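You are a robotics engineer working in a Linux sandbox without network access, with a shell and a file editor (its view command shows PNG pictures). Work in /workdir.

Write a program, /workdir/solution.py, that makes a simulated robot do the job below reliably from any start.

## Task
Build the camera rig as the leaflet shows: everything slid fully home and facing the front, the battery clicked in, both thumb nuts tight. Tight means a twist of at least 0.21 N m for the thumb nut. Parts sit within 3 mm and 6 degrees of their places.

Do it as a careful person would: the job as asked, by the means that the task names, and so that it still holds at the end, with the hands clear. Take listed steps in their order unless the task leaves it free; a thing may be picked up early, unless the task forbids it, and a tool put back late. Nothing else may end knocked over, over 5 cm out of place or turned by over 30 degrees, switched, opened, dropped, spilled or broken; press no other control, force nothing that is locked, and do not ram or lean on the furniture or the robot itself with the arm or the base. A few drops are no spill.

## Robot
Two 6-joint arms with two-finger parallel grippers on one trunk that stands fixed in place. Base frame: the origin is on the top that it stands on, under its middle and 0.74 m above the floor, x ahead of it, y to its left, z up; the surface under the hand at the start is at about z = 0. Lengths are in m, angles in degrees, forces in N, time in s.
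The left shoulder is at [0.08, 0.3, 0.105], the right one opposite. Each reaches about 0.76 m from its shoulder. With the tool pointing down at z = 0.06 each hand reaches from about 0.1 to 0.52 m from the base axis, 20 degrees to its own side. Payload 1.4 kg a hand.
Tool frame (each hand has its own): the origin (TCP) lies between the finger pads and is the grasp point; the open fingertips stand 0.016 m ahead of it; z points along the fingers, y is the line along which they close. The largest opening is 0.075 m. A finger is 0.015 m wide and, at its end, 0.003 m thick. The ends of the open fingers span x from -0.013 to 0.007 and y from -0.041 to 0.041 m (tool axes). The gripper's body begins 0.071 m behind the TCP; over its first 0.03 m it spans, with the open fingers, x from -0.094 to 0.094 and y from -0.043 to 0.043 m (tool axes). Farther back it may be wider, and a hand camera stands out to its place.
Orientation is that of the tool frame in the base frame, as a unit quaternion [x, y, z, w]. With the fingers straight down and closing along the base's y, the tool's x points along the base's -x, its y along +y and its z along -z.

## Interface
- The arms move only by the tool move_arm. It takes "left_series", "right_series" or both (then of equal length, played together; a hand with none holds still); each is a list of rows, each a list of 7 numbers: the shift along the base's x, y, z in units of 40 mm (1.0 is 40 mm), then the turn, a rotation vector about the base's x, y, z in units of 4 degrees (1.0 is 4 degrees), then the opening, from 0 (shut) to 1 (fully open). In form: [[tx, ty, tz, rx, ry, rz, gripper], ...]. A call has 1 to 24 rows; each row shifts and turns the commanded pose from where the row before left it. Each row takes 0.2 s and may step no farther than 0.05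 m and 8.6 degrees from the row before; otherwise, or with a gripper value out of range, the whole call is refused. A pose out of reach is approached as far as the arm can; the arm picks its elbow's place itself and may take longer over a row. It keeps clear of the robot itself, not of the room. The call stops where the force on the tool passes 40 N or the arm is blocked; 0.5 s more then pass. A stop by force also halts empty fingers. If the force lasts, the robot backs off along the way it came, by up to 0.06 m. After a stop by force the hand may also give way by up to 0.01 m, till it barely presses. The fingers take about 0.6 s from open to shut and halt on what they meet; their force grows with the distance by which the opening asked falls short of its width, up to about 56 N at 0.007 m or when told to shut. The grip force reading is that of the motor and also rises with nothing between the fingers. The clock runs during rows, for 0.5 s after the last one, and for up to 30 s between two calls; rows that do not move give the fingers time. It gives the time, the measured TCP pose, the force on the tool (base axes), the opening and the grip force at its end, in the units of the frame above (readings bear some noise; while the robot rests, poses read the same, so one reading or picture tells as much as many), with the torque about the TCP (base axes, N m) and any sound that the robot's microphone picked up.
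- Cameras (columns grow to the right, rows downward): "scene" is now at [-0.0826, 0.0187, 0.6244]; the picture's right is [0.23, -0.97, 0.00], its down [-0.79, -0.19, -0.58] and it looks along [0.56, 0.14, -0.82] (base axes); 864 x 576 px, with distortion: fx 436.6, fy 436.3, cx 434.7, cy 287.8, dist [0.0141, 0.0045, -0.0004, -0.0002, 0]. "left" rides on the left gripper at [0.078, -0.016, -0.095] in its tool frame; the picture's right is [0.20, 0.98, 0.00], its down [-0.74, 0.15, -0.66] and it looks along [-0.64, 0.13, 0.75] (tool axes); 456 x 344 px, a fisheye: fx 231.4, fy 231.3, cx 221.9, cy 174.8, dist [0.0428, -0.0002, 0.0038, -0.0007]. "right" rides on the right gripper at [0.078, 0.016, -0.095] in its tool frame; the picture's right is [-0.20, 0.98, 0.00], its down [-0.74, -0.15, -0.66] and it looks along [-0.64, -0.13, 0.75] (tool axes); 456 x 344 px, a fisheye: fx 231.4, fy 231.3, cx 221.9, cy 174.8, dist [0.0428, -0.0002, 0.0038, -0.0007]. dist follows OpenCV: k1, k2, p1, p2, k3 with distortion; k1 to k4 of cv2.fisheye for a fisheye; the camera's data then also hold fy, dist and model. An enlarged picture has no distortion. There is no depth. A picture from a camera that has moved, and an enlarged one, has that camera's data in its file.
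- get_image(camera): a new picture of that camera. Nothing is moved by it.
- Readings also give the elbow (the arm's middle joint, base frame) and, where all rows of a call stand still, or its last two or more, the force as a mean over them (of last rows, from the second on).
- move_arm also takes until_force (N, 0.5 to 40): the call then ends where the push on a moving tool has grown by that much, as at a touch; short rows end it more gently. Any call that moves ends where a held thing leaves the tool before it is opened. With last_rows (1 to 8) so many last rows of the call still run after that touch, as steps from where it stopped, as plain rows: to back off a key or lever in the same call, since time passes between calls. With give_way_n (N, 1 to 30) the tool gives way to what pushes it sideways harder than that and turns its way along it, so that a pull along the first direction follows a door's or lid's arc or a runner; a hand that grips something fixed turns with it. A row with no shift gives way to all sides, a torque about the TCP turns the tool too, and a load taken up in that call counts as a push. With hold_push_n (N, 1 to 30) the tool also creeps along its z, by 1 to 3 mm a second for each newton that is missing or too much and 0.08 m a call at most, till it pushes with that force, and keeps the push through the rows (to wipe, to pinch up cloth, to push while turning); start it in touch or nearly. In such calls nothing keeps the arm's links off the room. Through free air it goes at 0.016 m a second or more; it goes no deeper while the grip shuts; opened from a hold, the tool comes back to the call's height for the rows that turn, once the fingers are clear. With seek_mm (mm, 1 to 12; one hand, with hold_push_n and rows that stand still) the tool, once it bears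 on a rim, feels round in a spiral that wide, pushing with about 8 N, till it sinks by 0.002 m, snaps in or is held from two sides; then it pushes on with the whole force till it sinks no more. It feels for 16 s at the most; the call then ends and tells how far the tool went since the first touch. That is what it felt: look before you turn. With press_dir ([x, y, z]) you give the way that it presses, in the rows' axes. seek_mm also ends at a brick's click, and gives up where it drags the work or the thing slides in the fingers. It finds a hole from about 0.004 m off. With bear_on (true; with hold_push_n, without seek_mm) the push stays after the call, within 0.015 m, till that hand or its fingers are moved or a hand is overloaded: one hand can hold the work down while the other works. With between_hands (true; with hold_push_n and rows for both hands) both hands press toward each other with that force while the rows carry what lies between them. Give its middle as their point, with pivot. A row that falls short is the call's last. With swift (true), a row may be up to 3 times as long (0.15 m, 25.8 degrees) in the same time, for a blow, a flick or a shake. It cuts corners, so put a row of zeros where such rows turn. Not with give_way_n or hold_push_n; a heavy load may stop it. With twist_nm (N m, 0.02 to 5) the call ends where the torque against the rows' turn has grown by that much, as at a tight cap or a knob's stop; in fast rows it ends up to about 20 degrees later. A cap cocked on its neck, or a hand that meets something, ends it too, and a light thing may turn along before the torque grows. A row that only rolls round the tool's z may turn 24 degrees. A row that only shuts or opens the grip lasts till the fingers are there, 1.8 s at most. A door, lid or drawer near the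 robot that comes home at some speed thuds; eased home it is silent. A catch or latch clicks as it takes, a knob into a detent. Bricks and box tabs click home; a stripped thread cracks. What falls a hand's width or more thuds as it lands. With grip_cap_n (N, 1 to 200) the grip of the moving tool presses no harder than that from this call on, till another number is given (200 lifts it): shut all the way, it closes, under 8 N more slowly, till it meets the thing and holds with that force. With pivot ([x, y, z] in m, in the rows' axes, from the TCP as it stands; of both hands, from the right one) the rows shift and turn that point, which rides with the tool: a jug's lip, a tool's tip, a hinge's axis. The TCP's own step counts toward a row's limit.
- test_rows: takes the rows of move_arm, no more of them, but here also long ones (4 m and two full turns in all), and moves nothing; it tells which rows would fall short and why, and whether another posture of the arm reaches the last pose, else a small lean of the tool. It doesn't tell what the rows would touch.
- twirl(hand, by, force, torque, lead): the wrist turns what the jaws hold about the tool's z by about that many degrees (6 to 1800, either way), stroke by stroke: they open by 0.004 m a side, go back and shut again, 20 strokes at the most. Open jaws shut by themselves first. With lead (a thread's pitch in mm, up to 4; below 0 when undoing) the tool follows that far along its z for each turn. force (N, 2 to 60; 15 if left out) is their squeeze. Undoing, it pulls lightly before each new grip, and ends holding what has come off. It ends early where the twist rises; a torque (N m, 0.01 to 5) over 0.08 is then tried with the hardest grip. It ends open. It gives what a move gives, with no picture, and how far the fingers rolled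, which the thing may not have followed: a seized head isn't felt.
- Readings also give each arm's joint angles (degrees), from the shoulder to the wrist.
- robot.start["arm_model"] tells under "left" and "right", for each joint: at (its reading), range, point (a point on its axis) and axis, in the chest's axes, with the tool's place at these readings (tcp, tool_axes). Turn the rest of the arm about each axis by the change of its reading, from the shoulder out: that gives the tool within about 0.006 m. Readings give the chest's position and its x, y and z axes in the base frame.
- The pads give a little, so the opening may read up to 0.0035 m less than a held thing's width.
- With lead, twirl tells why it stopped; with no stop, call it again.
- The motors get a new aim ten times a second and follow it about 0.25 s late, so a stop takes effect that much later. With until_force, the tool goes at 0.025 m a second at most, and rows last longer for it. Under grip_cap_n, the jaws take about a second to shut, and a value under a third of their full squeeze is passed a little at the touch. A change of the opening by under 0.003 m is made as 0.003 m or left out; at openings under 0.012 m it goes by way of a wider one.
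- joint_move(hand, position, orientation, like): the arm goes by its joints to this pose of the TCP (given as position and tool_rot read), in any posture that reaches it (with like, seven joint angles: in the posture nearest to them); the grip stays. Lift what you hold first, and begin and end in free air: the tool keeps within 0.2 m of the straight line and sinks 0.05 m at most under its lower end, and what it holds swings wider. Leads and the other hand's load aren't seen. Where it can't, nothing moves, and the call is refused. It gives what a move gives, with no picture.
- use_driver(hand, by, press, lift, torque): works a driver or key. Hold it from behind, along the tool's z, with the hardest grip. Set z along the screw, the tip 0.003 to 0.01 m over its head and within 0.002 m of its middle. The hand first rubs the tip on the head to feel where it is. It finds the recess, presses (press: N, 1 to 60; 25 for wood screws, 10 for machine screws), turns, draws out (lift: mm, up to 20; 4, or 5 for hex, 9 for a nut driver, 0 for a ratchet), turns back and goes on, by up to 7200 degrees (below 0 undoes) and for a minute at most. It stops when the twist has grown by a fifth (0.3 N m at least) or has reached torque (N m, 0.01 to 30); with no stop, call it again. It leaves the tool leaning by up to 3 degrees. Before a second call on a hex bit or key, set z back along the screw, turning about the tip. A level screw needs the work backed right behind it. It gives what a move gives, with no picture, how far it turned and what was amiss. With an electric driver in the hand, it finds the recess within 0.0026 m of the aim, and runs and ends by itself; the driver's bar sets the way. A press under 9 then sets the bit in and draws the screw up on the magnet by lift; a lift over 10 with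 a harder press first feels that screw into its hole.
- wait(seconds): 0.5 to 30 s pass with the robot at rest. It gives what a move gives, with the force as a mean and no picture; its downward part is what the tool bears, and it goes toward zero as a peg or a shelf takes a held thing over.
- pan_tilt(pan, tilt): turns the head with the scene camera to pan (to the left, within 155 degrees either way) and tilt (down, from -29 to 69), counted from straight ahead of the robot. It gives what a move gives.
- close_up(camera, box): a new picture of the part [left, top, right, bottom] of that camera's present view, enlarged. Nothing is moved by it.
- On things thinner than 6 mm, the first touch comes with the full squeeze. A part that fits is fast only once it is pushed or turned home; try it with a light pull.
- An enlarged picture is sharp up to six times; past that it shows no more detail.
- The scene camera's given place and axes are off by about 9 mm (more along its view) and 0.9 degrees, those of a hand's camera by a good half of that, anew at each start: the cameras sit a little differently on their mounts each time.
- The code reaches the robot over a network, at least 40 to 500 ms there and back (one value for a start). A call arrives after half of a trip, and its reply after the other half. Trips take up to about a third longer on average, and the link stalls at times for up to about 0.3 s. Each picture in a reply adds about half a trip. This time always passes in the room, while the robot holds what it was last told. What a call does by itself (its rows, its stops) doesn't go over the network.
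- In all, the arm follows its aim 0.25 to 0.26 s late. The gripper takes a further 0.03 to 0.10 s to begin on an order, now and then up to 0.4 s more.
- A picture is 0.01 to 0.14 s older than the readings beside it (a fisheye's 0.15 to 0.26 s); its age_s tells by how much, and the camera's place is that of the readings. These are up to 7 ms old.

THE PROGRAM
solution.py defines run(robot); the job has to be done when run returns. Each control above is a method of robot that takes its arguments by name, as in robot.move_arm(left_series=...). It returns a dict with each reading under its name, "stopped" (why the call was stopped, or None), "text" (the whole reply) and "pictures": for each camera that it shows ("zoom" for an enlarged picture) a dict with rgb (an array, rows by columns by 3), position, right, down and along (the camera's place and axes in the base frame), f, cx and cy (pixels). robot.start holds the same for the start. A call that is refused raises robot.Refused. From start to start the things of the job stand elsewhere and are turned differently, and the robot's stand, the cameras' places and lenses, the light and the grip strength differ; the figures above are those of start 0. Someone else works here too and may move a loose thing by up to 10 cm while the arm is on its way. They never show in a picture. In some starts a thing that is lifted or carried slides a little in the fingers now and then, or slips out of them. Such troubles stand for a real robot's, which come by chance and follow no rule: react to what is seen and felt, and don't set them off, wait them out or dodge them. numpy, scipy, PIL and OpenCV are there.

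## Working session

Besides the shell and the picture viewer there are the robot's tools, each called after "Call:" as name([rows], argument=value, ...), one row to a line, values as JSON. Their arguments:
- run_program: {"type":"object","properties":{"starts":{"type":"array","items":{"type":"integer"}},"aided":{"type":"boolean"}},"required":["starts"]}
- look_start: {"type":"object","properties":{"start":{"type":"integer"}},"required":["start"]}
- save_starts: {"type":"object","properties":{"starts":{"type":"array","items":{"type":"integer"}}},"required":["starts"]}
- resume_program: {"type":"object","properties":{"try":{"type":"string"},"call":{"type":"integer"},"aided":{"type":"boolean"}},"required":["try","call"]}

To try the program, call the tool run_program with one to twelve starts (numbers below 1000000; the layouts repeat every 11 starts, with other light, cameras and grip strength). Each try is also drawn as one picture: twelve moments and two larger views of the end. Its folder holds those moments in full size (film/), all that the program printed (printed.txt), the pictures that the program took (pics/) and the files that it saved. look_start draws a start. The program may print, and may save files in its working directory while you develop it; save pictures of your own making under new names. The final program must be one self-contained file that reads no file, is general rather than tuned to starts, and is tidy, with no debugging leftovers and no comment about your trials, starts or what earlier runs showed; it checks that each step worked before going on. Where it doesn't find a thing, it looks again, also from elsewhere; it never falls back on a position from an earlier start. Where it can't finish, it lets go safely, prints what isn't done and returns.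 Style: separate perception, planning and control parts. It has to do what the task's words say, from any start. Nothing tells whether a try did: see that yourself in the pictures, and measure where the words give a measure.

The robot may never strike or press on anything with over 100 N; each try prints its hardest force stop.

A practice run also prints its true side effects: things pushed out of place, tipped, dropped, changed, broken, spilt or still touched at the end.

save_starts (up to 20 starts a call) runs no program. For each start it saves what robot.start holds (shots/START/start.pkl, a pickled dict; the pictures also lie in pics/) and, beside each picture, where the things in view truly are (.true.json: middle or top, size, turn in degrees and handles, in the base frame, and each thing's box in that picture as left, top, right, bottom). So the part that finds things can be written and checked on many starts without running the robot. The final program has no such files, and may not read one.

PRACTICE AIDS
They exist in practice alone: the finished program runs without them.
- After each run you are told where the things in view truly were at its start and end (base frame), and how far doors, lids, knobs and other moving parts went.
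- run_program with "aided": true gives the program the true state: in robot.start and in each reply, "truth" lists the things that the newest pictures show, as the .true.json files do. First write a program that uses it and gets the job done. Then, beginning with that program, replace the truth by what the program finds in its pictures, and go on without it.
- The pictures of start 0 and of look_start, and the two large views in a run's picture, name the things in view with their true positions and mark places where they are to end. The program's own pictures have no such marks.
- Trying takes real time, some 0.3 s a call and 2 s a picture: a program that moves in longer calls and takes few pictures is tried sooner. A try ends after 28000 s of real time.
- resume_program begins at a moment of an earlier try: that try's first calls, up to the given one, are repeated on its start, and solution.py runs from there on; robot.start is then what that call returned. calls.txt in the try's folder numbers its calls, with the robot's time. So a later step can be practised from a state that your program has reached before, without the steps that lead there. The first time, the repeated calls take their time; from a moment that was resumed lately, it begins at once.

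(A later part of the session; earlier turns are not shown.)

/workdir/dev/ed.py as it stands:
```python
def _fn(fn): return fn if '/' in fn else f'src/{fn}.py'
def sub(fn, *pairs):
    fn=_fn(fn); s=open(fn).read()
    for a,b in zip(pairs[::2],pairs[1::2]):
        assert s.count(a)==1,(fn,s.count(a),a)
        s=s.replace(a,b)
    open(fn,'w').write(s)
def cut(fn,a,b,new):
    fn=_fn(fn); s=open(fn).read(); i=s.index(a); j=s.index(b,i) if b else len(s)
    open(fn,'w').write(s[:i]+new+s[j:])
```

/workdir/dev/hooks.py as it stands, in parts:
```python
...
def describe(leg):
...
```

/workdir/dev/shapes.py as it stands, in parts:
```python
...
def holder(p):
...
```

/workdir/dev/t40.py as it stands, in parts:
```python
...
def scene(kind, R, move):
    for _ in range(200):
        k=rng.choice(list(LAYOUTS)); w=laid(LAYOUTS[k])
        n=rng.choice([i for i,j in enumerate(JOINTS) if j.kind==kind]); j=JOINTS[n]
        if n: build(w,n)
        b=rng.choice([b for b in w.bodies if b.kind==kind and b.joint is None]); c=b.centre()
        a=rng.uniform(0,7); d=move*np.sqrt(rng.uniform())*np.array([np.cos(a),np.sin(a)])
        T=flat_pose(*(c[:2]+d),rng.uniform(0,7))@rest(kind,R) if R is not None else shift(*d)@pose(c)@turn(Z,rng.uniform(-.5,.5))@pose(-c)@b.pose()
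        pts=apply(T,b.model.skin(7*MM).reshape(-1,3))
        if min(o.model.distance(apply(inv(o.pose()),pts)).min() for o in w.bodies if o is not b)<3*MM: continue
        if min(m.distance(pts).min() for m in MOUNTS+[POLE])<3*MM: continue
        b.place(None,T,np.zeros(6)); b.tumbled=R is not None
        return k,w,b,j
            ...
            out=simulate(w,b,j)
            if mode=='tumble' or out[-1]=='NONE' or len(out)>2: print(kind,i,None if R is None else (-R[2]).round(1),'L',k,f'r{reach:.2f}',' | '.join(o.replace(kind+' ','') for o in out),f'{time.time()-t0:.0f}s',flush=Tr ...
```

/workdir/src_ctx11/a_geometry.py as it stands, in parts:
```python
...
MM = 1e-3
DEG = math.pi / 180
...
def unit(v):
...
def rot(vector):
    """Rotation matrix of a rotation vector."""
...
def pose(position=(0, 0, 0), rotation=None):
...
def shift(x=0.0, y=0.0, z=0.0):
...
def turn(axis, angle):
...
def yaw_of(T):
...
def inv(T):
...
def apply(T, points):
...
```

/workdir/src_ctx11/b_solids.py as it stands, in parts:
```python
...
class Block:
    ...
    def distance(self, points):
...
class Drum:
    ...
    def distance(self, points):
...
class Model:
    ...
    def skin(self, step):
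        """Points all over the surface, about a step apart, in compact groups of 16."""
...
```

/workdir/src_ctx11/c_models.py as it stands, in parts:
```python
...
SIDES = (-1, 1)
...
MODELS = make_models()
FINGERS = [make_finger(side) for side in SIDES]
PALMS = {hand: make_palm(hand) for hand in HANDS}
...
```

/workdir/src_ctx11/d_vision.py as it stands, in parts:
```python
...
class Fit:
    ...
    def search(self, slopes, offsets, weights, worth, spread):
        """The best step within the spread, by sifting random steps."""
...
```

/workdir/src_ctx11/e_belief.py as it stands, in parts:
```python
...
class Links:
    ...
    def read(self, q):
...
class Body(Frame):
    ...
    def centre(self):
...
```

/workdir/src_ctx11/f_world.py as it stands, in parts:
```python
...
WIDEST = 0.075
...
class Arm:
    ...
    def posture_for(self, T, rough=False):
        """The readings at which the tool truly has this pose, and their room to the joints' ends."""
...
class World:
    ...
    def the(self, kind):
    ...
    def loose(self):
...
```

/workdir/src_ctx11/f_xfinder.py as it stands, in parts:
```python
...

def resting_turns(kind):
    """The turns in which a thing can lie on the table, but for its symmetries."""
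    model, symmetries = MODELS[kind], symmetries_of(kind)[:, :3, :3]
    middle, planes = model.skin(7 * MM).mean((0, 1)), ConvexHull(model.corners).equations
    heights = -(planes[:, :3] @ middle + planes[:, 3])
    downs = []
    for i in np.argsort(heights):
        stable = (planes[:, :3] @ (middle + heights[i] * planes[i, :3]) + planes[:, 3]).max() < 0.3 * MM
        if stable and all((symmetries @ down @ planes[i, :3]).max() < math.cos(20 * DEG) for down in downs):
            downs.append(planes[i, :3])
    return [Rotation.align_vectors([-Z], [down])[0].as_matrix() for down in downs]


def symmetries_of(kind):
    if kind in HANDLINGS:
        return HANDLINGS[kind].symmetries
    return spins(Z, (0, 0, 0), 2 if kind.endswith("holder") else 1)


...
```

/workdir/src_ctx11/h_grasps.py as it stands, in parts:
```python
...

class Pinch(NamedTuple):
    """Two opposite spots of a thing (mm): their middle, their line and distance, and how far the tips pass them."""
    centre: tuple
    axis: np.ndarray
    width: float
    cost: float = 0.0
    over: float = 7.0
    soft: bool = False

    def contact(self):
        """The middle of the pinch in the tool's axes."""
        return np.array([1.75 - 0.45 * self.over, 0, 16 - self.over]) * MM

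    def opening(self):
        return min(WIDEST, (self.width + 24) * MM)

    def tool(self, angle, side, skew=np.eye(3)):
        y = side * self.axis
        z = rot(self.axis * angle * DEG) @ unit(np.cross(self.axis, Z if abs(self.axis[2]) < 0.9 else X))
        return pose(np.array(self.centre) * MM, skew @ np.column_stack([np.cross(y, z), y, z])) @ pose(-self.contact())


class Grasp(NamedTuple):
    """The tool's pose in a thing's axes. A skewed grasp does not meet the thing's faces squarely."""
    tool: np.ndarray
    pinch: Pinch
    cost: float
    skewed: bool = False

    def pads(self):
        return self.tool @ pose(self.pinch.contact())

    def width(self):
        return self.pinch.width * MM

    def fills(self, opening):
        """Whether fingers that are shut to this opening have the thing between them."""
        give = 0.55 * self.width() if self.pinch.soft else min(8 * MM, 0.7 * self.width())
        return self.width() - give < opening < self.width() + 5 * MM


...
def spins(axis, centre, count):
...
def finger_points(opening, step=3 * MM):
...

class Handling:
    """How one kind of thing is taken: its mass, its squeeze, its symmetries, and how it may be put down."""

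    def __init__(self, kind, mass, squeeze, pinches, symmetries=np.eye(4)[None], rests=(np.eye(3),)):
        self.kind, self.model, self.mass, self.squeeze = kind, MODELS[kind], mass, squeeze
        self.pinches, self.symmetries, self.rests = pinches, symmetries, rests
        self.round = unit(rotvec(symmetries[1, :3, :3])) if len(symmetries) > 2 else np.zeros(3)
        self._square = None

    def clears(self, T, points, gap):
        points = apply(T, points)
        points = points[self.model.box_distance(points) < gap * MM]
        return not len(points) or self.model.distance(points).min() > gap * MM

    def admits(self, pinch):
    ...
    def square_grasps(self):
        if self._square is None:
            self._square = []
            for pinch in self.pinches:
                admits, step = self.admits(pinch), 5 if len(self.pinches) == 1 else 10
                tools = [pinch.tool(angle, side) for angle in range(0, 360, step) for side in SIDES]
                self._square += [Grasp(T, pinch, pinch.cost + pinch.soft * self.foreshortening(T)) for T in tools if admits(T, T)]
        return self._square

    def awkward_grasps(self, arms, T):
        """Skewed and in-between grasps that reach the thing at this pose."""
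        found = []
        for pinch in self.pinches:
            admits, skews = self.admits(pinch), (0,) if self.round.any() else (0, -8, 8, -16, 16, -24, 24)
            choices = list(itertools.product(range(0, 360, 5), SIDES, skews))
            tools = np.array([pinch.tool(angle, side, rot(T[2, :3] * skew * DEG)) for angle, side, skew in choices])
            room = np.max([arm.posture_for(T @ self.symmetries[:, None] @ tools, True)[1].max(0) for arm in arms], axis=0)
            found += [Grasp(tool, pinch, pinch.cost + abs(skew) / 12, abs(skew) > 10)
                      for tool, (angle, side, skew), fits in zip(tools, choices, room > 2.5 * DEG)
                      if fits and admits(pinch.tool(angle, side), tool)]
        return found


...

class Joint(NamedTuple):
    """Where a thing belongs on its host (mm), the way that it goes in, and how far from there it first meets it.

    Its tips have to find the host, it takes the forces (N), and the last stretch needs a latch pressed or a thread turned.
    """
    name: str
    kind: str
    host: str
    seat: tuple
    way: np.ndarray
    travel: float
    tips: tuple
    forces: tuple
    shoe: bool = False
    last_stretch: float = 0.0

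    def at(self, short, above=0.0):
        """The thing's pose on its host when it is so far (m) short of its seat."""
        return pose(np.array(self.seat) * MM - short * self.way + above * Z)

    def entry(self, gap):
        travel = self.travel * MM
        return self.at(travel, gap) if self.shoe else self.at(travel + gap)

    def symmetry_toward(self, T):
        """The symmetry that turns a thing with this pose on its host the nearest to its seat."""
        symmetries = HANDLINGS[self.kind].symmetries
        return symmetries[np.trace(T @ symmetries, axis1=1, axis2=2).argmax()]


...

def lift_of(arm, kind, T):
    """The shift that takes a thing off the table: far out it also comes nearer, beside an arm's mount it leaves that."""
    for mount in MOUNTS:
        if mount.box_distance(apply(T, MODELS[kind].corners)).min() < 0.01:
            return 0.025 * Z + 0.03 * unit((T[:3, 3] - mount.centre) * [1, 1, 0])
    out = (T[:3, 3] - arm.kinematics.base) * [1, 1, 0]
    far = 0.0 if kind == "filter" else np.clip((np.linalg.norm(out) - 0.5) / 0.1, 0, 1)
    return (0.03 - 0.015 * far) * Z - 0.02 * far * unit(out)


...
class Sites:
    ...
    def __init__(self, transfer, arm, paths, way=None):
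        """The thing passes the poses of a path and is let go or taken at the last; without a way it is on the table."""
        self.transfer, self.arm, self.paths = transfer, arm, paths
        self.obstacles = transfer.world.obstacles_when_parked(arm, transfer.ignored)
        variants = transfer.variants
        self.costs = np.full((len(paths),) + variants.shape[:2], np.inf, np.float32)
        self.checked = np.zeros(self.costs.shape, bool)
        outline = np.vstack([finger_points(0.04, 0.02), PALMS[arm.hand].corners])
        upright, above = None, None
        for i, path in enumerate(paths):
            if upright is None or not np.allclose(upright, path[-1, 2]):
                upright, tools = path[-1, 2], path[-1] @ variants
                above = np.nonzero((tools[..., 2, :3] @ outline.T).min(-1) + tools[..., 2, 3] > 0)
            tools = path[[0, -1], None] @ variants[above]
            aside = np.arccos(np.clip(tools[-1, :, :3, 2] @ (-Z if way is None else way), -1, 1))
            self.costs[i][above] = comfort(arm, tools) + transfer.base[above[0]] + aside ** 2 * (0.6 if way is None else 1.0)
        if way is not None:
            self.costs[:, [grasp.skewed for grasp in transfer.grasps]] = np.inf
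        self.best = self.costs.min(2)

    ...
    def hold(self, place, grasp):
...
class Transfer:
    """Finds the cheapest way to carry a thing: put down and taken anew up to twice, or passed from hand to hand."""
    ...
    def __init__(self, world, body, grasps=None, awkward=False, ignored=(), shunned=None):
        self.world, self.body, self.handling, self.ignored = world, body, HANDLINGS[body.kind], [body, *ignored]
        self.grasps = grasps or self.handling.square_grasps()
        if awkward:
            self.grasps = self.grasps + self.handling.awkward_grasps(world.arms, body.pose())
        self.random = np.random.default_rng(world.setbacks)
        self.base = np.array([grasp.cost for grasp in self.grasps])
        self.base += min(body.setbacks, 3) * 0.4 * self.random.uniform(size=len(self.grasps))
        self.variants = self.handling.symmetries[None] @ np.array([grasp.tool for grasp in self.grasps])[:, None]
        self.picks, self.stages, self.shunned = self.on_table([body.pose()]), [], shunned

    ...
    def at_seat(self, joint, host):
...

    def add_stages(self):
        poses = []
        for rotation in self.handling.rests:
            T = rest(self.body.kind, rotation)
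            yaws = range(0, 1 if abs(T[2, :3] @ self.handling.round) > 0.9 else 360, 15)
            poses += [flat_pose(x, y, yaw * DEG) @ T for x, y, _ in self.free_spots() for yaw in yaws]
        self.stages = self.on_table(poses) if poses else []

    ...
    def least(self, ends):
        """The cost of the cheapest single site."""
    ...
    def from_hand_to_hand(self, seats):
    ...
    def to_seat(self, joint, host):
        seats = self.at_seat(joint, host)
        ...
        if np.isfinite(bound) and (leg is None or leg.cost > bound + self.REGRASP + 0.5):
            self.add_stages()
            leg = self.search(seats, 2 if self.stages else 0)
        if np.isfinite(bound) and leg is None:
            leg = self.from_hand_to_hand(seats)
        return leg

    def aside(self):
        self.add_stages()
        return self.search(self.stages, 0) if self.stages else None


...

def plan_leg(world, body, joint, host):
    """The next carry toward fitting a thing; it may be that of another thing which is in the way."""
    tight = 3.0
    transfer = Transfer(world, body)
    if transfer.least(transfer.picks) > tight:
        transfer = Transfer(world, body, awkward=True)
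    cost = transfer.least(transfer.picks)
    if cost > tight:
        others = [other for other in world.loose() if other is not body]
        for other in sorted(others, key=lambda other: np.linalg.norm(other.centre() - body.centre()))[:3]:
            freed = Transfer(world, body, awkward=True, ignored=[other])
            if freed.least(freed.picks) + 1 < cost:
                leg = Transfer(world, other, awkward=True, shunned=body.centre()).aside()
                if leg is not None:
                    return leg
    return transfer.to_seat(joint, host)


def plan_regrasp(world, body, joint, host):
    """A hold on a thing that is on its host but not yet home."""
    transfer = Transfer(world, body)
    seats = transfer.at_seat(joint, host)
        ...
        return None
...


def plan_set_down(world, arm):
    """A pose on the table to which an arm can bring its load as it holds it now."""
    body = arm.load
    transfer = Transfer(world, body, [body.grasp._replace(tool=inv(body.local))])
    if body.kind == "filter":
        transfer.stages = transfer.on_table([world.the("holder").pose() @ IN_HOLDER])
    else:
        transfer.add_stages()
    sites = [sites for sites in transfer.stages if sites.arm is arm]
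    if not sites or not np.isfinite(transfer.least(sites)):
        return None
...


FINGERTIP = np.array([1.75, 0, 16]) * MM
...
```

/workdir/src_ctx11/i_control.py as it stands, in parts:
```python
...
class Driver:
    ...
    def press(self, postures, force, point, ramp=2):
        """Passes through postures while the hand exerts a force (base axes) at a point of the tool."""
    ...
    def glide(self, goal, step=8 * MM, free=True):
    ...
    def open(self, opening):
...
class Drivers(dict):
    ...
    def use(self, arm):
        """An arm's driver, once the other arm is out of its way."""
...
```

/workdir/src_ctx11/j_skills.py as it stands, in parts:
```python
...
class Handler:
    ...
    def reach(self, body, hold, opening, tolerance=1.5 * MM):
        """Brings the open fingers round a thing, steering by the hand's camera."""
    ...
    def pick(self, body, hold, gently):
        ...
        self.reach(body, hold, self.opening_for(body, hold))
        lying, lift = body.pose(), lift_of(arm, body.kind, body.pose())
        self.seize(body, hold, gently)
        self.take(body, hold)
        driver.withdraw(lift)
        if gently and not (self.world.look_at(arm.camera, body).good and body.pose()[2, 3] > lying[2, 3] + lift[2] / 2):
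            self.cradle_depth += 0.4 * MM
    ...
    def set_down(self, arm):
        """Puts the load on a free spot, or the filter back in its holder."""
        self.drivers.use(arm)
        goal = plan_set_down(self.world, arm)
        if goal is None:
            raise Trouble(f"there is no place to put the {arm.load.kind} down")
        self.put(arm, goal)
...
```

```bash
cd /workdir; cp -r src src_ctx12; cat > /tmp/e1.py <<'E'
exec(open('dev/ed.py').read())
cut('f_xfinder','def resting_turns','def symmetries_of','''def resting_turns(kind):
    """The turns in which a thing can come to rest on the table, but for those that look the same."""
    model, symmetries = MODELS[kind], symmetries_of(kind)[:, :3, :3]
    middle, planes = model.skin(7 * MM).mean((0, 1)), ConvexHull(model.corners).equations
    heights = -(planes[:, :3] @ middle + planes[:, 3])
    turns = []
    for i in np.argsort(heights):
        R = Rotation.align_vectors([-Z], [planes[i, :3]])[0].as_matrix()
        footprint = middle + heights[i] * (0.12 * np.array([X, Y, -X, -Y]) - Z) @ R
        stable = (footprint @ planes[:, :3].T + planes[:, 3]).max() < 0.5 * MM and not (kind == "grip" and R[2, 2] < -0.5)
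        if stable and all((symmetries @ other[2] @ R[2]).max() < math.cos(20 * DEG) for other in turns):
            turns.append(R)
    return turns


''')
sub('h_grasps','''class Grasp(NamedTuple):
    """The tool's pose in a thing's axes. A skewed grasp does not meet the thing's faces squarely."""''',
'''def all_round(axis, *pinches):
    """The same pinches of round spots from the other sides."""
    return [pinch._replace(axis=rot(axis * angle * DEG) @ pinch.axis) for pinch in pinches for angle in range(15, 180, 15)]


class Grasp(NamedTuple):
    """The tool's pose in a thing's axes. A skewed grasp does not meet the thing's faces squarely."""''',
'''class Handling:
    """How one kind of thing is taken: its mass, its squeeze, its symmetries, and how it may be put down."""

    def __init__(self, kind, mass, squeeze, pinches, symmetries=np.eye(4)[None], rests=(np.eye(3),)):
        self.kind, self.model, self.mass, self.squeeze = kind, MODELS[kind], mass, squeeze
        self.pinches, self.symmetries, self.rests = pinches, symmetries, rests
''','''def above_table(hand, tools):
    """Whether a hand may be clear of the table in some poses."""
    outline = np.vstack([finger_points(0.03, 0.02), PALMS[hand].corners])
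    return (tools[..., 2, :3] @ outline.T).min(-1) + tools[..., 2, 3] > 0


class Handling:
    """How one kind of thing is taken: its mass, its squeeze, its symmetries, and how it may be put down.

    The spare pinches are for a thing that has tumbled or is hard to reach.
    """

    def __init__(self, kind, mass, squeeze, pinches, spares, symmetries=np.eye(4)[None], rests=(np.eye(3),)):
        self.kind, self.model, self.mass, self.squeeze = kind, MODELS[kind], mass, squeeze
        self.pinches, self.spares, self.symmetries, self.rests = pinches, spares, symmetries, rests
''',
'''        outline = np.vstack([finger_points(0.04, 0.02), PALMS[arm.hand].corners])
''','',
'''                upright, tools = path[-1, 2], path[-1] @ variants
                above = np.nonzero((tools[..., 2, :3] @ outline.T).min(-1) + tools[..., 2, 3] > 0)
''','''                upright, above = path[-1, 2], np.nonzero(above_table(arm.hand, path[-1] @ variants))
''')
cut('h_grasps','    def awkward_grasps','class Joint(','''    def awkward_grasps(self, arms, T, random):
        """Some skewed, in-between and spare grasps that reach the thing at this pose."""
        found, skews = [], (0,) if self.round.any() else (0, -8, 8, -16, 16, -24, 24)
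        for pinch in self.pinches + self.spares:
            admits, choices = self.admits(pinch), list(itertools.product(range(0, 360, 5), SIDES))
            squares = np.array([pinch.tool(angle, side) for angle, side in choices])
            for skew in skews:
                middle = pose(np.array(pinch.centre) * MM)
                tools = middle @ turn(T[2, :3], skew * DEG) @ inv(middle) @ squares
                placed = T @ self.symmetries[:, None] @ tools
                fits = np.any([above_table(arm.hand, placed) & (arm.posture_for(placed, True)[1] > 2.5 * DEG) for arm in arms], (0, 1))
                found += [(Grasp(tool, pinch, pinch.cost + abs(skew) / 12, abs(skew) > 10 or pinch.over < 0), square, admits)
                          for tool, square in zip(tools[fits], squares[fits])]
        found.sort(key=lambda option: option[0].cost + 3 * random.uniform())
        return list(itertools.islice((grasp for grasp, square, admits in found if admits(square, grasp.tool)), 700))


LYING = rot(90 * DEG * X)
HANDLINGS = {handling.kind: handling for handling in (
    Handling("camera", 0.23, 56,
             [Pinch((0, -15, 39.5), X, 44.2, over=5), Pinch((0, -32, 39.5), X, 40, 4.0, 4),
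              *[Pinch((side * 38, 16, 60), Y, 40, 1.0, 5) for side in SIDES]],
             [*all_round(Y, Pinch((0, -15, 39.5), X, 44.2, 1.0, 5)),
              *[Pinch((side * 40, 16, z), Y, 40, 1.2, 5) for side in SIDES for z in (20, 40)]]),
    Handling("battery", 0.03, 40,
             [Pinch((0, 0, 37.5), X, 34, over=3), Pinch((0, 0, 37), Y, 16, 0.5, 4), Pinch((0, 0, 21), X, 34, 0.3, 3)],
             [Pinch((0, 0, 21.5), Z, 43, 0.5, 3), Pinch((0, 0, 21), Y, 16, 0.7, 4), Pinch((0, 0, 6), X, 34, 0.5, 3)],
             spins(Z, (0, 0, 0), 2), (np.eye(3), LYING)),
    Handling("hood", 0.03, 40,
             [Pinch((0, 0, 25), X, 56), Pinch((0, 0, 38), X, 56, 0.4, 5), Pinch((0, 0, 12), X, 56, 0.4, 5),
              Pinch((0, 0, 25), Z, 50, 0.2), *[Pinch((side * 26, 0, 38), Y, 30, 1.0, 4) for side in SIDES]],
             [Pinch((0, 0, 48), Y, 30, 1.0, 4), *[Pinch((0, side * 8, 25), X, 56, 0.6, 3) for side in SIDES],
              *[Pinch((0, side * 8, 25), Z, 50, 0.8, 3) for side in SIDES]],
             spins(Y, (0, 0, 25), 2)),
    Handling("grip", 0.05, 56,
             [Pinch((0, 0, 48), X, 29, 0, 9), Pinch((0, 0, 65), X, 29, 0.1, 9), Pinch((0, 0, 89), X, 29, 0.5, 6)],
             [Pinch((0, 0, 15), X, 29, 0.8, 6), Pinch((0, 0, 48), X, 29, 0.5, 4),
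              *[Pinch((0, 0, 88), X, 29, 2 - 0.4 * over, over) for over in (2, -1, -4, -7)]],
             spins(Z, (0, 0, 0), 24)),
    Handling("bar", 0.15, 56,
             [Pinch((0, 11, 7.5), Y, 32, over=1.5), *[Pinch((side * 45, -16, 7.5), X, 31, 0.3, 1.5) for side in SIDES]],
             [Pinch((0, 11, 6), Z, 12, 0.5, 5), Pinch((0, 11, 4), Y, 32, 0.5, 3),
              *[Pinch((side * 45, -16, 4), X, 31, 0.8, 3) for side in SIDES]]),
    Handling("nut", 0.03, 56, [Pinch((0, 0, 11), X, 28.4, over=4)],
             [Pinch((0, 0, 2.5), X, 17, 0.5, 2), Pinch((0, 0, 8.5), X, 28.4, 0.5, 2)], spins(Z, (0, 0, 0), 24)),
    Handling("light", 0.06, 56,
             [Pinch((0, 0, 45), X, 58, 0.2), Pinch((0, 0, 30), X, 58), Pinch((0, 4.3, 52), Y, 18.3, 1.0),
              *[Pinch((side * 25, 0, 48), Y, 27, 1.0, 3) for side in SIDES]],
             [*[Pinch((side * 25, 0, z), Y, 27, 1.0, 3) for side in SIDES for z in (24, 36)],
              *[Pinch((side * 22, 4.3, 37.8), Z, 43.6, 1.0, 3) for side in SIDES], Pinch((0, 1.7, 11.5), X, 22, 1.5, 2)]),
    Handling("microphone", 0.05, 56,
             [Pinch((0, 6.4, 34), X, 27, over=6), Pinch((0, -15, 34), X, 18.2, 0.4, 6),
              Pinch((0, 27, 34), X, 20.4, 0.6, 6), Pinch((0, -31, 34), X, 18.2, 0.8, 6)],
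             all_round(Y, Pinch((0, -17, 34), X, 18.2, 0.6, 4), Pinch((0, 29, 34), X, 20.4, 0.8, 4),
                       Pinch((0, -33, 34), X, 18.2, 1.0, 4))),
    Handling("filter", 0.01, 30,
             [Pinch((0, 0, 54), X, 26, over=4), Pinch((0, 0, 53), Y, 4.2, 0.2, 3)],
             [*[Pinch((0, side * 0.9, z), X, width, 0.5, 1) for side in SIDES for z, width in ((27, 50), (52, 26))],
              *[Pinch((0, side * 0.9, 29), Z, 58, 0.8, 1) for side in SIDES]],
             spins(Z, (0, 0, 0), 2), ()),
    Handling("windshield", 0.005, 20, [Pinch((0, -2, 15.5), X, 31, over=10, soft=True)], [], spins(Y, (0, 0, 15.5), 24)))}


''')
sub('h_grasps','''        self.grasps = grasps or self.handling.square_grasps()
        if awkward:
            self.grasps = self.grasps + self.handling.awkward_grasps(world.arms, body.pose())
        self.random = np.random.default_rng(world.setbacks)
''','''        self.grasps, self.random = grasps or self.handling.square_grasps(), np.random.default_rng(world.setbacks)
        if awkward:
            self.grasps = self.grasps + self.handling.awkward_grasps(world.arms, body.pose(), self.random)
''',
'''    def add_stages(self):
        poses = []
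        for rotation in self.handling.rests:
''','''    def add_stages(self, rests):
        poses = []
        for rotation in rests:
''',
'''            self.add_stages()
            leg = self.search(seats, 2''','''            self.add_stages(self.handling.rests)
            leg = self.search(seats, 2''',
'''    def aside(self):
        self.add_stages()
''','''    def aside(self):
        """A carry to a handy spot, where the thing is put down as usual or as it lies."""
        self.add_stages([*self.handling.rests, *rest_like(self.body)])
''',
'''    else:
        transfer.add_stages()
''','''    else:
        transfer.add_stages(resting_turns(body.kind) if any_way else transfer.handling.rests)
''',
'''def plan_set_down(world, arm):
    """A pose on the table to which an arm can bring its load as it holds it now."""''','''def plan_set_down(world, arm, any_way):
    """A pose on the table, upright or in any way, to which an arm can bring its load as it holds it now."""''',
'''    if body.kind == "filter":
        transfer.stages''','''    if body.kind == "filter" and not any_way:
        transfer.stages''',
'''def lift_of(''','''def rest_like(body):
    """The resting turn in which a thing lies, if it is in one."""
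    up = HANDLINGS[body.kind].symmetries[:, :3, :3].transpose(0, 2, 1) @ body.pose()[2, :3]
    return [R for R in resting_turns(body.kind) if (up @ R[2]).max() > math.cos(10 * DEG)][:1]


def lift_of(''')
cut('h_grasps','def plan_leg','def plan_regrasp','''def plan_leg(world, body, joint, host):
    """The next carry toward fitting a thing; it may be that of another thing which is in the way."""
    tight, transfer = 3.0, Transfer(world, body)
    leg = transfer.to_seat(joint, host) if transfer.least(transfer.picks) < tight else None
    if leg is not None:
        return leg
    transfer = Transfer(world, body, awkward=True)
    cost = transfer.least(transfer.picks)
    if cost > tight:
        others = [other for other in world.loose() if other is not body]
        for other in sorted(others, key=lambda other: np.linalg.norm(other.centre() - body.centre()))[:3]:
            freed = Transfer(world, body, transfer.grasps, ignored=[other])
            if freed.least(freed.picks) + 1 < cost:
                leg = Transfer(world, other, awkward=True, shunned=body.centre()).aside()
                if leg is not None:
                    return leg
    return transfer.to_seat(joint, host) or transfer.aside()


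''')
sub('j_skills','''        """Puts the load on a free spot, or the filter back in its holder."""
        self.drivers.use(arm)
        goal = plan_set_down(self.world, arm)
        if goal is None:
''','''        """Puts the load on a free spot, or the filter back in its holder; what cannot be stood up is laid down."""
        self.drivers.use(arm)
        goal = plan_set_down(self.world, arm, False)
        goal = plan_set_down(self.world, arm, True) if goal is None else goal
        if goal is None:
''')
E
python3 /tmp/e1.py; python3 - <<'E'
exec(open('/workdir/dev/c1.py').read())
for k in HANDLINGS: print(k,[(-R[2]).round(1).tolist() for R in resting_turns(k)])
E
python3 - <<'E'
exec(open('/workdir/dev/ed.py').read())
sub('/workdir/dev/t40.py',"d=move*np.sqrt","d=(move+0.06*(kind=='filter'))*np.sqrt")
E
(timeout 500 python3 dev/t40.py camera,battery,hood,grip,bar 2 > /tmp/a.txt 2>&1 &  timeout 500 python3 dev/t40.py nut,light,microphone,filter,windshield 2 > /tmp/b.txt 2>&1; wait); cat /tmp/a.txt /tmp/b.txt | cut -c1-200 | grep -E "NONE|PASS|[0-9][0-9]s$|Error|File|\|.*\|"
```

```text
camera [[0.0, 1.0, 0.0], [0.0, -0.0, 1.0], [-0.0, -0.0, -1.0], [0.0, -0.5, -0.9], [0.8, -0.7, -0.0], [-0.8, -0.7, -0.0], [-0.0, -1.0, -0.0], [1.0, -0.0, -0.0], [-1.0, -0.0, -0.0]]
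battery [[-0.0, -1.0, -0.0], [1.0, -0.0, -0.0], [0.0, -0.0, 1.0], [-0.0, -0.0, -1.0]]
hood [[0.0, 1.0, -0.0], [-0.0, -1.0, -0.0], [0.0, -0.0, 1.0], [-1.0, -0.0, -0.0]]
grip [[0.0, 1.0, -0.0], [-0.0, -0.0, -1.0]]
bar [[-0.0, -0.0, -1.0], [0.0, -0.0, 1.0], [0.0, 1.0, -0.0], [-0.0, -1.0, -0.0]]
nut [[0.0, -0.0, 1.0], [-0.0, -0.0, -1.0], [0.6, 0.4, -0.7], [0.9, 0.5, -0.0]]
light [[-0.0, -1.0, -0.0], [0.0, 1.0, -0.0], [0.0, -0.0, 1.0], [1.0, -0.0, -0.0], [-1.0, -0.0, -0.0], [0.6, -0.0, -0.8], [-0.6, -0.0, -0.8], [-0.0, -0.0, -1.0]]
microphone [[-1.0, -0.0, -0.1], [1.0, -0.0, -0.1], [0.0, -0.0, 1.0], [-0.0, -0.6, -0.8], [-0.0, -0.0, -1.0], [0.0, 0.7, -0.7], [0.0, 1.0, -0.0]]
filter [[0.0, 1.0, -0.0]]
windshield [[0.9, -0.0, 0.5], [0.0, 1.0, -0.0], [-0.0, -1.0, -0.0]]
camera 1 [ 0. -0.  1.] L 10 r0.54 l(0, -15, 39.5)41deg cost 7.8 PASS 0s
camera 1 [ 0. -0.  1.] L 8 r0.39 l(0, -15, 39.5)11deg cost 7.6 PASS 0s
camera 4 [ 0.8 -0.7 -0. ] L 7 r0.61 grip l(0, 0, 48)35deg cost 0.4 put [0.1  0.13] | l(-38, 16, 60)61deg cost 5.9 put [ 0.28 -0.  ] | l(0, -15, 39.5)50deg cost 0.9 seat 2s
camera 4 [ 0.8 -0.7 -0. ] L 4 r0.51 l(-40, 16, 40)42deg cost 3.4 put [0.16 0.1 ] | l(-40, 16, 20)58deg cost 10.4 put [ 0.23 -0.25] | r(0, -15, 39.5)0deg cost 2.9 put [ 0.1  -0.13] | l(0, -15, 39.5)50d
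camera 5 [-0.8 -0.7 -0. ] L 3 r0.52 l(40, 16, 20)49deg cost 9.1 PASS 2s
camera 5 [-0.8 -0.7 -0. ] L 7 r0.58 NONE 2s
camera 6 [-0. -1. -0.] L 6 r0.49 hood l(0, 0, 25)15deg cost 0.1 put [0.12 0.03] | l(40, 16, 40)90deg cost 11.3 PASS 11s
camera 6 [-0. -1. -0.] L 4 r0.57 hood l(0, 0, 25)5deg cost 0.0 put [0.12 0.08] | l(40, 16, 40)90deg cost 9.6 put [0.4  0.53] | l(40, 16, 40)90deg cost 7.7 put [0.4  0.53] | l(40, 16, 40)90deg cost 7.7
camera 7 [ 1. -0. -0.] L 9 r0.53 l(-38, 16, 60)30deg cost 8.8 PASS 0s
camera 7 [ 1. -0. -0.] L 9 r0.53 l(-38, 16, 60)40deg cost 8.8 PASS 0s
camera 8 [-1. -0. -0.] L 6 r0.48 l(40, 16, 20)45deg cost 3.5 put [ 0.18 -0.23] | l(38, 16, 60)60deg cost 9.5 put [0.57 0.32] | l(38, 16, 60)30deg cost 4.6 seat 4s
battery 1 [ 1. -0. -0.] L 3 r0.45 l(0, 0, 21)15deg cost 5.5 PASS 3s
battery 2 [ 0. -0.  1.] L 10 r0.43 l(0, 0, 21)10deg cost 5.1 PASS 0s
battery 2 [ 0. -0.  1.] L 0 r0.41 l(0, 0, 21)10deg cost 5.1 PASS 0s
hood 1 [-0. -1. -0.] L 9 r0.69 grip l(0, 0, 48)50deg cost 0.9 put [0.1  0.13] | l(0, 0, 38)50deg cost 6.2 put [0.32 0.23] | l(0, 0, 25)40deg cost 1.1 seat 1s
hood 3 [-1. -0. -0.] L 7 r0.70 grip l(0, 0, 48)30deg cost 0.4 put [0.1  0.13] | l(26, 0, 38)60deg cost 6.2 put [0.27 0.  ] | l(0, 0, 25)50deg cost 1.0 seat 1s
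grip 0 [ 0.  1. -0.] L 0 r0.31 r(0, 0, 48)0deg cost 6.6 PASS 1s
grip 0 [ 0.  1. -0.] L 2 r0.68 l(0, 0, 88)S52deg cost 9.5 put [ 0.14 -0.08] | r(0, 0, 48)40deg cost 5.2 put [ 0.1 -0.1] | l(0, 0, 65)40deg cost 1.1 seat 2s
bar 1 [ 0. -0.  1.] L 6 r0.22 l(0, 11, 7.5)0deg cost 0.0 put [0.35 0.45] | l(0, 11, 7.5)0deg cost 0.0 put [0.35 0.45] | l(0, 11, 7.5)0deg cost 0.0 put [0.35 0.45] | l(0, 11, 7.5)0deg cost 0.0 put [0.3
bar 1 [ 0. -0.  1.] L 9 r0.25 l(45, -16, 7.5)40deg cost 5.4 PASS 0s
bar 3 [-0. -1. -0.] L 4 r0.17 l(0, 11, 6)0deg cost 1.0 put [0.19 0.4 ] | l(0, 11, 6)0deg cost 1.0 put [0.19 0.4 ] | l(0, 11, 6)0deg cost 1.0 put [0.19 0.4 ] | l(0, 11, 6)0deg cost 1.0 put [0.19 0.4 ] 
bar 3 [-0. -1. -0.] L 4 r0.21 l(0, 11, 6)0deg cost 1.0 put [0.2  0.41] | l(0, 11, 6)0deg cost 1.0 put [0.2  0.41] | l(0, 11, 6)0deg cost 1.0 put [0.2  0.41] | l(0, 11, 6)0deg cost 1.0 put [0.2  0.41] 
nut 0 [ 0. -0.  1.] L 9 r0.24 l(0, 0, 2.5)5deg cost 4.7 PASS 5s
nut 0 [ 0. -0.  1.] L 1 r0.37 r(0, 0, 2.5)0deg cost 4.8 PASS 5s
light 0 [-0. -1. -0.] L 4 r0.29 r(0, 0, 30)10deg cost 8.0 PASS 0s
light 2 [ 0. -0.  1.] L 4 r0.29 r(0, 0, 30)0deg cost 7.5 PASS 1s
light 2 [ 0. -0.  1.] L 8 r0.68 r(-25, 0, 48)50deg cost 11.2 PASS 0s
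light 3 [ 1. -0. -0.] L 8 r0.69 microphone r(0, 6.4, 34)40deg cost 0.6 put [ 0.17 -0.05] | r(-22, 4.3, 37.8)60deg cost 4.1 put [0.12 0.11] | l(-25, 0, 48)0deg cost 4.5 seat 4s
microphone 1 [ 1.  -0.  -0.1] L 4 r0.33 r(0, -17, 34)10deg cost 7.6 put [0.3  0.35] | l(0, 6.4, 34)0deg cost 2.9 put [0.3  0.35] | l(0, 6.4, 34)50deg cost 0.9 seat 3s
microphone 2 [ 0. -0.  1.] L 3 r0.29 r(0, 6.4, 34)10deg cost 4.7 PASS 0s
microphone 2 [ 0. -0.  1.] L 0 r0.30 r(0, 6.4, 34)0deg cost 4.5 PASS 0s
filter 0 [ 0.  1. -0.] L 4 r0.32 NONE 5s
windshield 2 [-0. -1. -0.] L 7 r0.26 l(0, -2, 15.5)0deg cost 0.0 put [ 0.11 -0.1 ] | l(0, -2, 15.5)0deg cost 0.0 put [ 0.11 -0.1 ] | l(0, -2, 15.5)0deg cost 0.0 put [ 0.11 -0.1 ] | l(0, -2, 15.5)0deg 
windshield 2 [-0. -1. -0.] L 1 r0.21 r(0, -2, 15.5)0deg cost 0.0 put [ 0.11 -0.09] | l(0, -2, 15.5)0deg cost 0.0 put [ 0.11 -0.1 ] | l(0, -2, 15.5)0deg cost 0.0 put [ 0.11 -0.1 ] | l(0, -2, 15.5)0deg 
```

```bash
cd /workdir; cat > /tmp/e1.py <<'E'
exec(open('dev/ed.py').read())
cut('h_grasps','def rest_like','def lift_of','')
sub('h_grasps','''    def aside(self):
        """A carry to a handy spot, where the thing is put down as usual or as it lies."""
        self.add_stages([*self.handling.rests, *rest_like(self.body)])
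''','''    def aside(self):
        self.add_stages(self.handling.rests)
''',
'''            leg = self.from_hand_to_hand(seats)
''','''            leg = self.from_hand_to_hand(seats)
        if np.isfinite(bound) and leg is None:
            self.add_stages(resting_turns(self.body.kind)[:4])
            leg = self.search(seats, 2 if self.stages else 0)
''',
'''    return transfer.to_seat(joint, host) or transfer.aside()''','''    return transfer.to_seat(joint, host)''')
E
python3 /tmp/e1.py;
(timeout 500 python3 dev/t40.py bar,windshield 3 > /tmp/a.txt 2>&1 &  timeout 500 python3 dev/t40.py filter 14 > /tmp/b.txt 2>&1; wait); cat /tmp/a.txt /tmp/b.txt | cut -c1-200
```

```text
bar 0 [-0. -0. -1.] L 9 r0.25 l(45, -16, 7.5)20deg cost 1.5 seat 0s
bar 0 [-0. -0. -1.] L 7 r0.32 l(45, -16, 7.5)30deg cost 2.0 seat 0s
bar 0 [-0. -0. -1.] L 10 r0.21 l(45, -16, 7.5)20deg cost 1.7 seat 0s
bar 1 [ 0. -0.  1.] L 0 r0.18 r(0, 11, 7.5)20deg cost 4.8 PASS 0s
bar 1 [ 0. -0.  1.] L 4 r0.19 l(-45, -16, 7.5)30deg cost 6.2 put [0.24 0.43] | l(-45, -16, 7.5)20deg cost 2.2 seat 1s
bar 1 [ 0. -0.  1.] L 7 r0.30 l(45, -16, 7.5)40deg cost 5.5 put [0.25 0.32] | l(45, -16, 7.5)40deg cost 1.7 seat 0s
bar 2 [ 0.  1. -0.] L 3 r0.27 l(-45, -16, 7.5)50deg cost 1.8 seat 0s
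bar 2 [ 0.  1. -0.] L 7 r0.26 l(-45, -16, 7.5)40deg cost 1.7 seat 0s
bar 2 [ 0.  1. -0.] L 6 r0.26 l(-45, -16, 7.5)40deg cost 1.7 seat 0s
bar 3 [-0. -1. -0.] L 4 r0.22 NONE 1s
bar 3 [-0. -1. -0.] L 9 r0.28 NONE 1s
bar 3 [-0. -1. -0.] L 9 r0.26 NONE 1s
windshield 0 [ 0.9 -0.   0.5] L 4 r0.32 r(0, -2, 15.5)0deg cost 3.1 seat 1s
windshield 0 [ 0.9 -0.   0.5] L 6 r0.16 l(0, -2, 15.5)25deg cost 4.6 seat 1s
windshield 0 [ 0.9 -0.   0.5] L 5 r0.49 l(0, -2, 15.5)35deg cost 6.8 put [ 0.13 -0.1 ] | r(0, -2, 15.5)35deg cost 1.6 seat 8s
windshield 1 [ 0.  1. -0.] L 6 r0.16 l(0, -2, 15.5)30deg cost 2.3 seat 0s
windshield 1 [ 0.  1. -0.] L 3 r0.32 l(0, -2, 15.5)20deg cost 0.5 seat 0s
windshield 1 [ 0.  1. -0.] L 10 r0.24 l(0, -2, 15.5)20deg cost 0.7 seat 0s
windshield 2 [-0. -1. -0.] L 0 r0.30 NONE 30s
windshield 2 [-0. -1. -0.] L 4 r0.32 NONE 35s
windshield 2 [-0. -1. -0.] L 7 r0.27 NONE 33s
filter 0 [ 0.  1. -0.] L 10 r0.23 r(0, 0.9, 27)0deg cost 6.5 PASS 5s
filter 0 [ 0.  1. -0.] L 8 r0.64 NONE 0s
filter 0 [ 0.  1. -0.] L 8 r0.57 NONE 0s
filter 0 [ 0.  1. -0.] L 0 r0.36 r(0, -0.9, 29)0deg cost 7.8 PASS 5s
filter 0 [ 0.  1. -0.] L 1 r0.40 r(0, 0.9, 27)0deg cost 6.4 PASS 5s
filter 0 [ 0.  1. -0.] L 7 r0.46 NONE 5s
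filter 0 [ 0.  1. -0.] L 4 r0.26 r(0, -0.9, 27)0deg cost 6.6 PASS 5s
filter 0 [ 0.  1. -0.] L 7 r0.39 r(0, -0.9, 27)0deg cost 7.5 PASS 4s
filter 0 [ 0.  1. -0.] L 6 r0.27 r(0, -0.9, 27)0deg cost 6.5 PASS 5s
filter 0 [ 0.  1. -0.] L 6 r0.25 r(0, 0.9, 27)0deg cost 6.4 PASS 5s
filter 0 [ 0.  1. -0.] L 5 r0.44 NONE 2s
filter 0 [ 0.  1. -0.] L 10 r0.26 r(0, -0.9, 27)0deg cost 6.5 PASS 4s
filter 0 [ 0.  1. -0.] L 4 r0.30 NONE 5s
filter 0 [ 0.  1. -0.] L 7 r0.47 NONE 3s
```

```bash
cd /workdir; cat > /tmp/e1.py <<'E'
exec(open('dev/ed.py').read())
cut('h_grasps','class Pinch','def all_round','''class Pinch(NamedTuple):
    """Two opposite spots of a thing (mm): their middle, their line and distance, and how far the tips pass them.

    For a thin thing that lies flat, `down` points to the table, which the tips skim however they lean.
    """
    centre: tuple
    axis: np.ndarray
    width: float
    cost: float = 0.0
    over: float = 7.0
    soft: bool = False
    down: np.ndarray = None

    def contact(self):
        """The middle of the pinch in the tool's axes."""
        return np.array([1.75 - 0.45 * self.over, 0, 16 - self.over]) * MM

    def opening(self):
        return min(WIDEST, (self.width + 24) * MM)

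    def tool(self, angle, side):
        y, centre = side * self.axis, np.array(self.centre) * MM
        z = rot(self.axis * angle * DEG) @ unit(np.cross(self.axis, Z if abs(self.axis[2]) < 0.9 else X))
        T = pose(centre, np.column_stack([np.cross(y, z), y, z])) @ pose(-self.contact())
        if self.down is None:
            return T
        return pose((self.over * MM - ((apply(T, FINGERS[0].corners) - centre) @ self.down).max()) * self.down) @ T


''')
sub('h_grasps','''             [*[Pinch((0, side * 0.9, z), X, width, 0.5, 1) for side in SIDES for z, width in ((27, 50), (52, 26))],
              *[Pinch((0, side * 0.9, 29), Z, 58, 0.8, 1) for side in SIDES]],
''','''             [Pinch((0, 0, z), axis, width, 0.5, 0.2, down=side * Y)
              for side in SIDES for z, axis, width in ((25, X, 50), (52, X, 26), (29, Z, 58))],
''',
'''            admits, choices = self.admits(pinch), list(itertools.product(range(0, 360, 5), SIDES))
            squares = np.array([pinch.tool(angle, side) for angle, side in choices])
''','''            admits, squares = self.admits(pinch), pinch.tools(5)
''',
'''                admits, step = self.admits(pinch), 5 if len(self.pinches) == 1 else 10
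                tools = [pinch.tool(angle, side) for angle in range(0, 360, step) for side in SIDES]
''','''                admits, tools = self.admits(pinch), pinch.tools(5 if len(self.pinches) == 1 else 10)
''',
''' * self.down) @ T

''',''' * self.down) @ T

    def tools(self, step):
        found = np.array([self.tool(angle, side) for angle in range(0, 360, step) for side in SIDES])
        return found if self.down is None else found[found[:, :3, 2] @ self.down > 0.4]

''')
sub('j_skills','''        lying, lift = body.pose(), lift_of(arm, body.kind, body.pose())
''','''        lying, lift = body.pose(), lift_of(arm, body.kind, body.pose())
        if hold.grasp.pinch.down is not None:
            driver.glide(shift(z=-2 * MM) @ arm.tool.pose(), MM, free=False)
            driver.press([arm.q], -1.0 * Z, FINGERTIP)
''')
E
python3 /tmp/e1.py;
(timeout 500 python3 dev/t40.py filter 12 tumble 1 > /tmp/a.txt 2>&1 &  timeout 500 python3 dev/t40.py filter 12 > /tmp/b.txt 2>&1; wait); cat /tmp/a.txt /tmp/b.txt | cut -c1-200
```

```text
filter 0 [ 0.  1. -0.] L 0 r0.29 r(0, 0, 25)10deg cost 6.8 PASS 6s
filter 0 [ 0.  1. -0.] L 3 r0.28 l(0, 0, 52)5deg cost 4.7 seat 3s
filter 0 [ 0.  1. -0.] L 7 r0.46 r(0, 0, 29)35deg cost 7.7 PASS 5s
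filter 0 [ 0.  1. -0.] L 1 r0.40 r(0, 0, 52)0deg cost 5.4 seat 2s
filter 0 [ 0.  1. -0.] L 8 r0.61 NONE 1s
filter 0 [ 0.  1. -0.] L 2 r0.31 l(0, 0, 52)10deg cost 4.4 seat 4s
filter 0 [ 0.  1. -0.] L 6 r0.30 r(0, 0, 25)0deg cost 6.5 PASS 5s
filter 0 [ 0.  1. -0.] L 5 r0.44 r(0, 0, 25)5deg cost 6.5 PASS 5s
filter 0 [ 0.  1. -0.] L 2 r0.47 l(0, 0, 29)S40deg cost 13.5 put [0.39 0.38] | l(0, 0, 25)50deg cost 3.3 seat 14s
filter 0 [ 0.  1. -0.] L 7 r0.33 r(0, 0, 25)0deg cost 7.5 PASS 5s
filter 0 [ 0.  1. -0.] L 9 r0.25 l(0, 0, 52)15deg cost 5.9 seat 3s
filter 0 [ 0.  1. -0.] L 4 r0.38 r(0, 0, 25)15deg cost 6.7 PASS 5s
filter 0 [ 0.  1. -0.] L 10 r0.23 r(0, 0, 25)0deg cost 6.5 PASS 6s
filter 0 [ 0.  1. -0.] L 8 r0.64 NONE 1s
filter 0 [ 0.  1. -0.] L 8 r0.57 NONE 1s
filter 0 [ 0.  1. -0.] L 0 r0.36 r(0, 0, 29)15deg cost 6.8 PASS 6s
filter 0 [ 0.  1. -0.] L 1 r0.40 l(0, 0, 29)45deg cost 6.2 seat 4s
filter 0 [ 0.  1. -0.] L 7 r0.46 r(0, 0, 29)45deg cost 7.9 PASS 5s
filter 0 [ 0.  1. -0.] L 4 r0.26 r(0, 0, 25)0deg cost 6.6 PASS 6s
filter 0 [ 0.  1. -0.] L 7 r0.39 l(0, 0, 52)40deg cost 5.3 seat 3s
filter 0 [ 0.  1. -0.] L 6 r0.27 r(0, 0, 25)5deg cost 6.5 PASS 6s
filter 0 [ 0.  1. -0.] L 6 r0.25 l(0, 0, 52)20deg cost 4.0 seat 3s
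filter 0 [ 0.  1. -0.] L 5 r0.44 r(0, 0, 29)25deg cost 6.6 PASS 5s
filter 0 [ 0.  1. -0.] L 10 r0.26 r(0, 0, 25)0deg cost 6.5 PASS 6s
```

```bash
cd /workdir; cat > dev/t41.py <<'E'
import sys; sys.argv=['x','none','0']
exec(open('/workdir/dev/t40.py').read().split("for kind in kinds")[0])
LAYOUTS={'8':LAYOUTS['8']}
for s in range(8):
    k,w,b,j=scene('filter',resting_turns('filter')[0],0.04)
    t=Transfer(w,b,awkward=True); h=w.the('holder')
    print(b.centre(), 'holder',np.linalg.norm(b.centre()-h.centre()).round(3), len(t.grasps), [np.isfinite(p.best).sum() for p in t.picks], t.least(t.picks), describe(t.to_seat(j,w.the(j.host))))
E
python3 dev/t41.py
```

```text
[ 0.69 -0.34  0.  ] holder 0.091 146 [np.int64(0), np.int64(38)] 2.1930175 filter r(0, 0, 29)S45deg cost 11.2 PASS
[ 0.56 -0.43  0.  ] holder 0.086 432 [np.int64(0), np.int64(290)] 1.9034619 filter r(0, 0, 25)20deg cost 7.4 PASS
[ 0.69 -0.33  0.  ] holder 0.091 148 [np.int64(0), np.int64(40)] 2.1929204 filter r(0, 0, 29)S45deg cost 10.6 PASS
[ 0.63 -0.27  0.  ] holder 0.093 268 [np.int64(0), np.int64(142)] 2.1130092 NONE
[ 0.65 -0.29  0.  ] holder 0.082 188 [np.int64(0), np.int64(74)] 4.1894064 filter r(0, 0, 29)S55deg cost 9.7 PASS
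[ 0.58 -0.41  0.  ] holder 0.063 460 [np.int64(0), np.int64(302)] 1.885619 filter r(0, 0, 29)45deg cost 7.5 seat
[ 0.67 -0.31  0.  ] holder 0.083 168 [np.int64(0), np.int64(58)] 3.5268059 filter r(0, 0, 25)S45deg cost 9.1 PASS
[ 0.63 -0.42  0.  ] holder 0.073 290 [np.int64(0), np.int64(158)] 2.109589 filter r(0, 0, 52)40deg cost 5.7 seat
```

```bash
cd /workdir; (timeout 560 python3 dev/t40.py camera,battery,hood,grip,bar 40 move > /tmp/a.txt 2>&1 &  timeout 560 python3 dev/t40.py nut,light,microphone,windshield 40 move > /tmp/b.txt 2>&1; wait); cat /tmp/a.txt /tmp/b.txt | cut -c1-170 | grep -E "NONE|Error|\|.*\|.*\|"; cat /tmp/a.txt /tmp/b.txt | wc -l
```

```text
camera 0 None L 10 r0.65 NONE 1s
camera 0 None L 2 r0.63 NONE 4s
hood 0 None L 0 r0.73 NONE 0s
hood 0 None L 0 r0.72 NONE 0s
nut 0 None L 0 r0.36 NONE 40s
nut 0 None L 0 r0.38 NONE 37s
light 0 None L 8 r0.79 NONE 0s
windshield 0 None L 6 r0.21 NONE 1s
windshield 0 None L 6 r0.22 NONE 1s
11
```

```bash
cd /workdir; cat > dev/t41.py <<'E'
import sys; kind,L,N=sys.argv[1:4]; sys.argv=['x','none','0']
exec(open('/workdir/dev/t40.py').read().split("for kind in kinds")[0])
LAYOUTS={L:LAYOUTS[L]}
for s in range(int(N)):
    k,w,b,j=scene(kind,None,0.1)
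    t=Transfer(w,b); seats=t.at_seat(j,w.the(j.host))
    if t.least(t.picks)<3 and np.isfinite(t.least(seats)): continue
    leg=plan_leg(w,b,j,w.the(j.host))
    if leg is not None: continue
    t=Transfer(w,b,awkward=True); near=sorted((round(o.model.distance(apply(inv(o.pose()),b.centre()[None]))[0],3),o.kind) for o in w.bodies if o is not b)[:2]
    print(j.name,b.centre(), round(yaw_of(b.pose())/DEG), near, len(t.grasps), [int(np.isfinite(p.best).sum()) for p in t.picks], t.least(t.picks), t.least(t.at_seat(j,w.the(j.host))),flush=True)
E
(timeout 300 python3 dev/t41.py nut 0 14 > /tmp/a.txt &  (python3 dev/t41.py camera 10 25;python3 dev/t41.py camera 2 25;python3 dev/t41.py windshield 6 25) > /tmp/b.txt; wait); cat /tmp/a.txt /tmp/b.txt
```

```text
(no output)
```

```bash
cd /workdir; python3 - <<'E'
exec(open('/workdir/dev/ed.py').read())
sub('/workdir/dev/t40.py',"""            if mode=='tumble' or""","""            if out[-1]=='NONE':
                t=Transfer(w,b,awkward=True); near=sorted((float(round(o.model.distance(apply(inv(o.pose()),b.centre()[None]))[0],3)),o.kind) for o in w.bodies if o is not b)[:2]
                print('   ',j.name,b.centre(), round(yaw_of(b.pose())/DEG), near, len(t.grasps), [int(np.isfinite(p.best).sum()) for p in t.picks], t.least(t.picks), t.least(t.at_seat(j,w.the(j.host))),flush=True)
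            if mode=='tumble' or""")
E
(timeout 560 python3 dev/t40.py camera 40 move > /tmp/a.txt 2>&1 &  timeout 560 python3 dev/t40.py nut,light,microphone,windshield 40 move > /tmp/b.txt 2>&1; wait); cat /tmp/a.txt /tmp/b.txt | cut -c1-170 | grep -E "NONE|Error|^  "
```

```text
    camera [0.71 0.22 0.04] 99 [(0.095, 'easel'), (0.098, 'grip')] 160 [4, 0] inf 0.27415568
camera 0 None L 10 r0.65 NONE 1s
    camera [0.67 0.16 0.04] -109 [(0.07, 'stand'), (0.071, 'easel')] 342 [174, 48] inf 0.14842959
camera 0 None L 2 r0.63 NONE 6s
    right nut [ 0.34 -0.07  0.01] 21 [(0.023, 'stand'), (0.034, 'grip')] 216 [108, 108] inf 0.13059819
nut 0 None L 0 r0.36 NONE 44s
    right nut [ 0.37 -0.09  0.01] 71 [(0.023, 'stand'), (0.038, 'grip')] 216 [102, 108] inf 0.13059819
nut 0 None L 0 r0.38 NONE 47s
    light [ 0.8  -0.58  0.03] 116 [(0.155, 'microphone'), (0.261, 'holder')] 298 [0, 0] inf 0.00057927455
light 0 None L 8 r0.79 NONE 0s
    windshield [0.05 0.09 0.02] 6 [(0.181, 'holder'), (0.222, 'stand')] 206 [68, 48] inf 0.7528121
windshield 0 None L 6 r0.21 NONE 2s
    windshield [0.05 0.08 0.02] 0 [(0.175, 'holder'), (0.221, 'stand')] 206 [68, 52] inf 0.7528121
windshield 0 None L 6 r0.22 NONE 2s
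```

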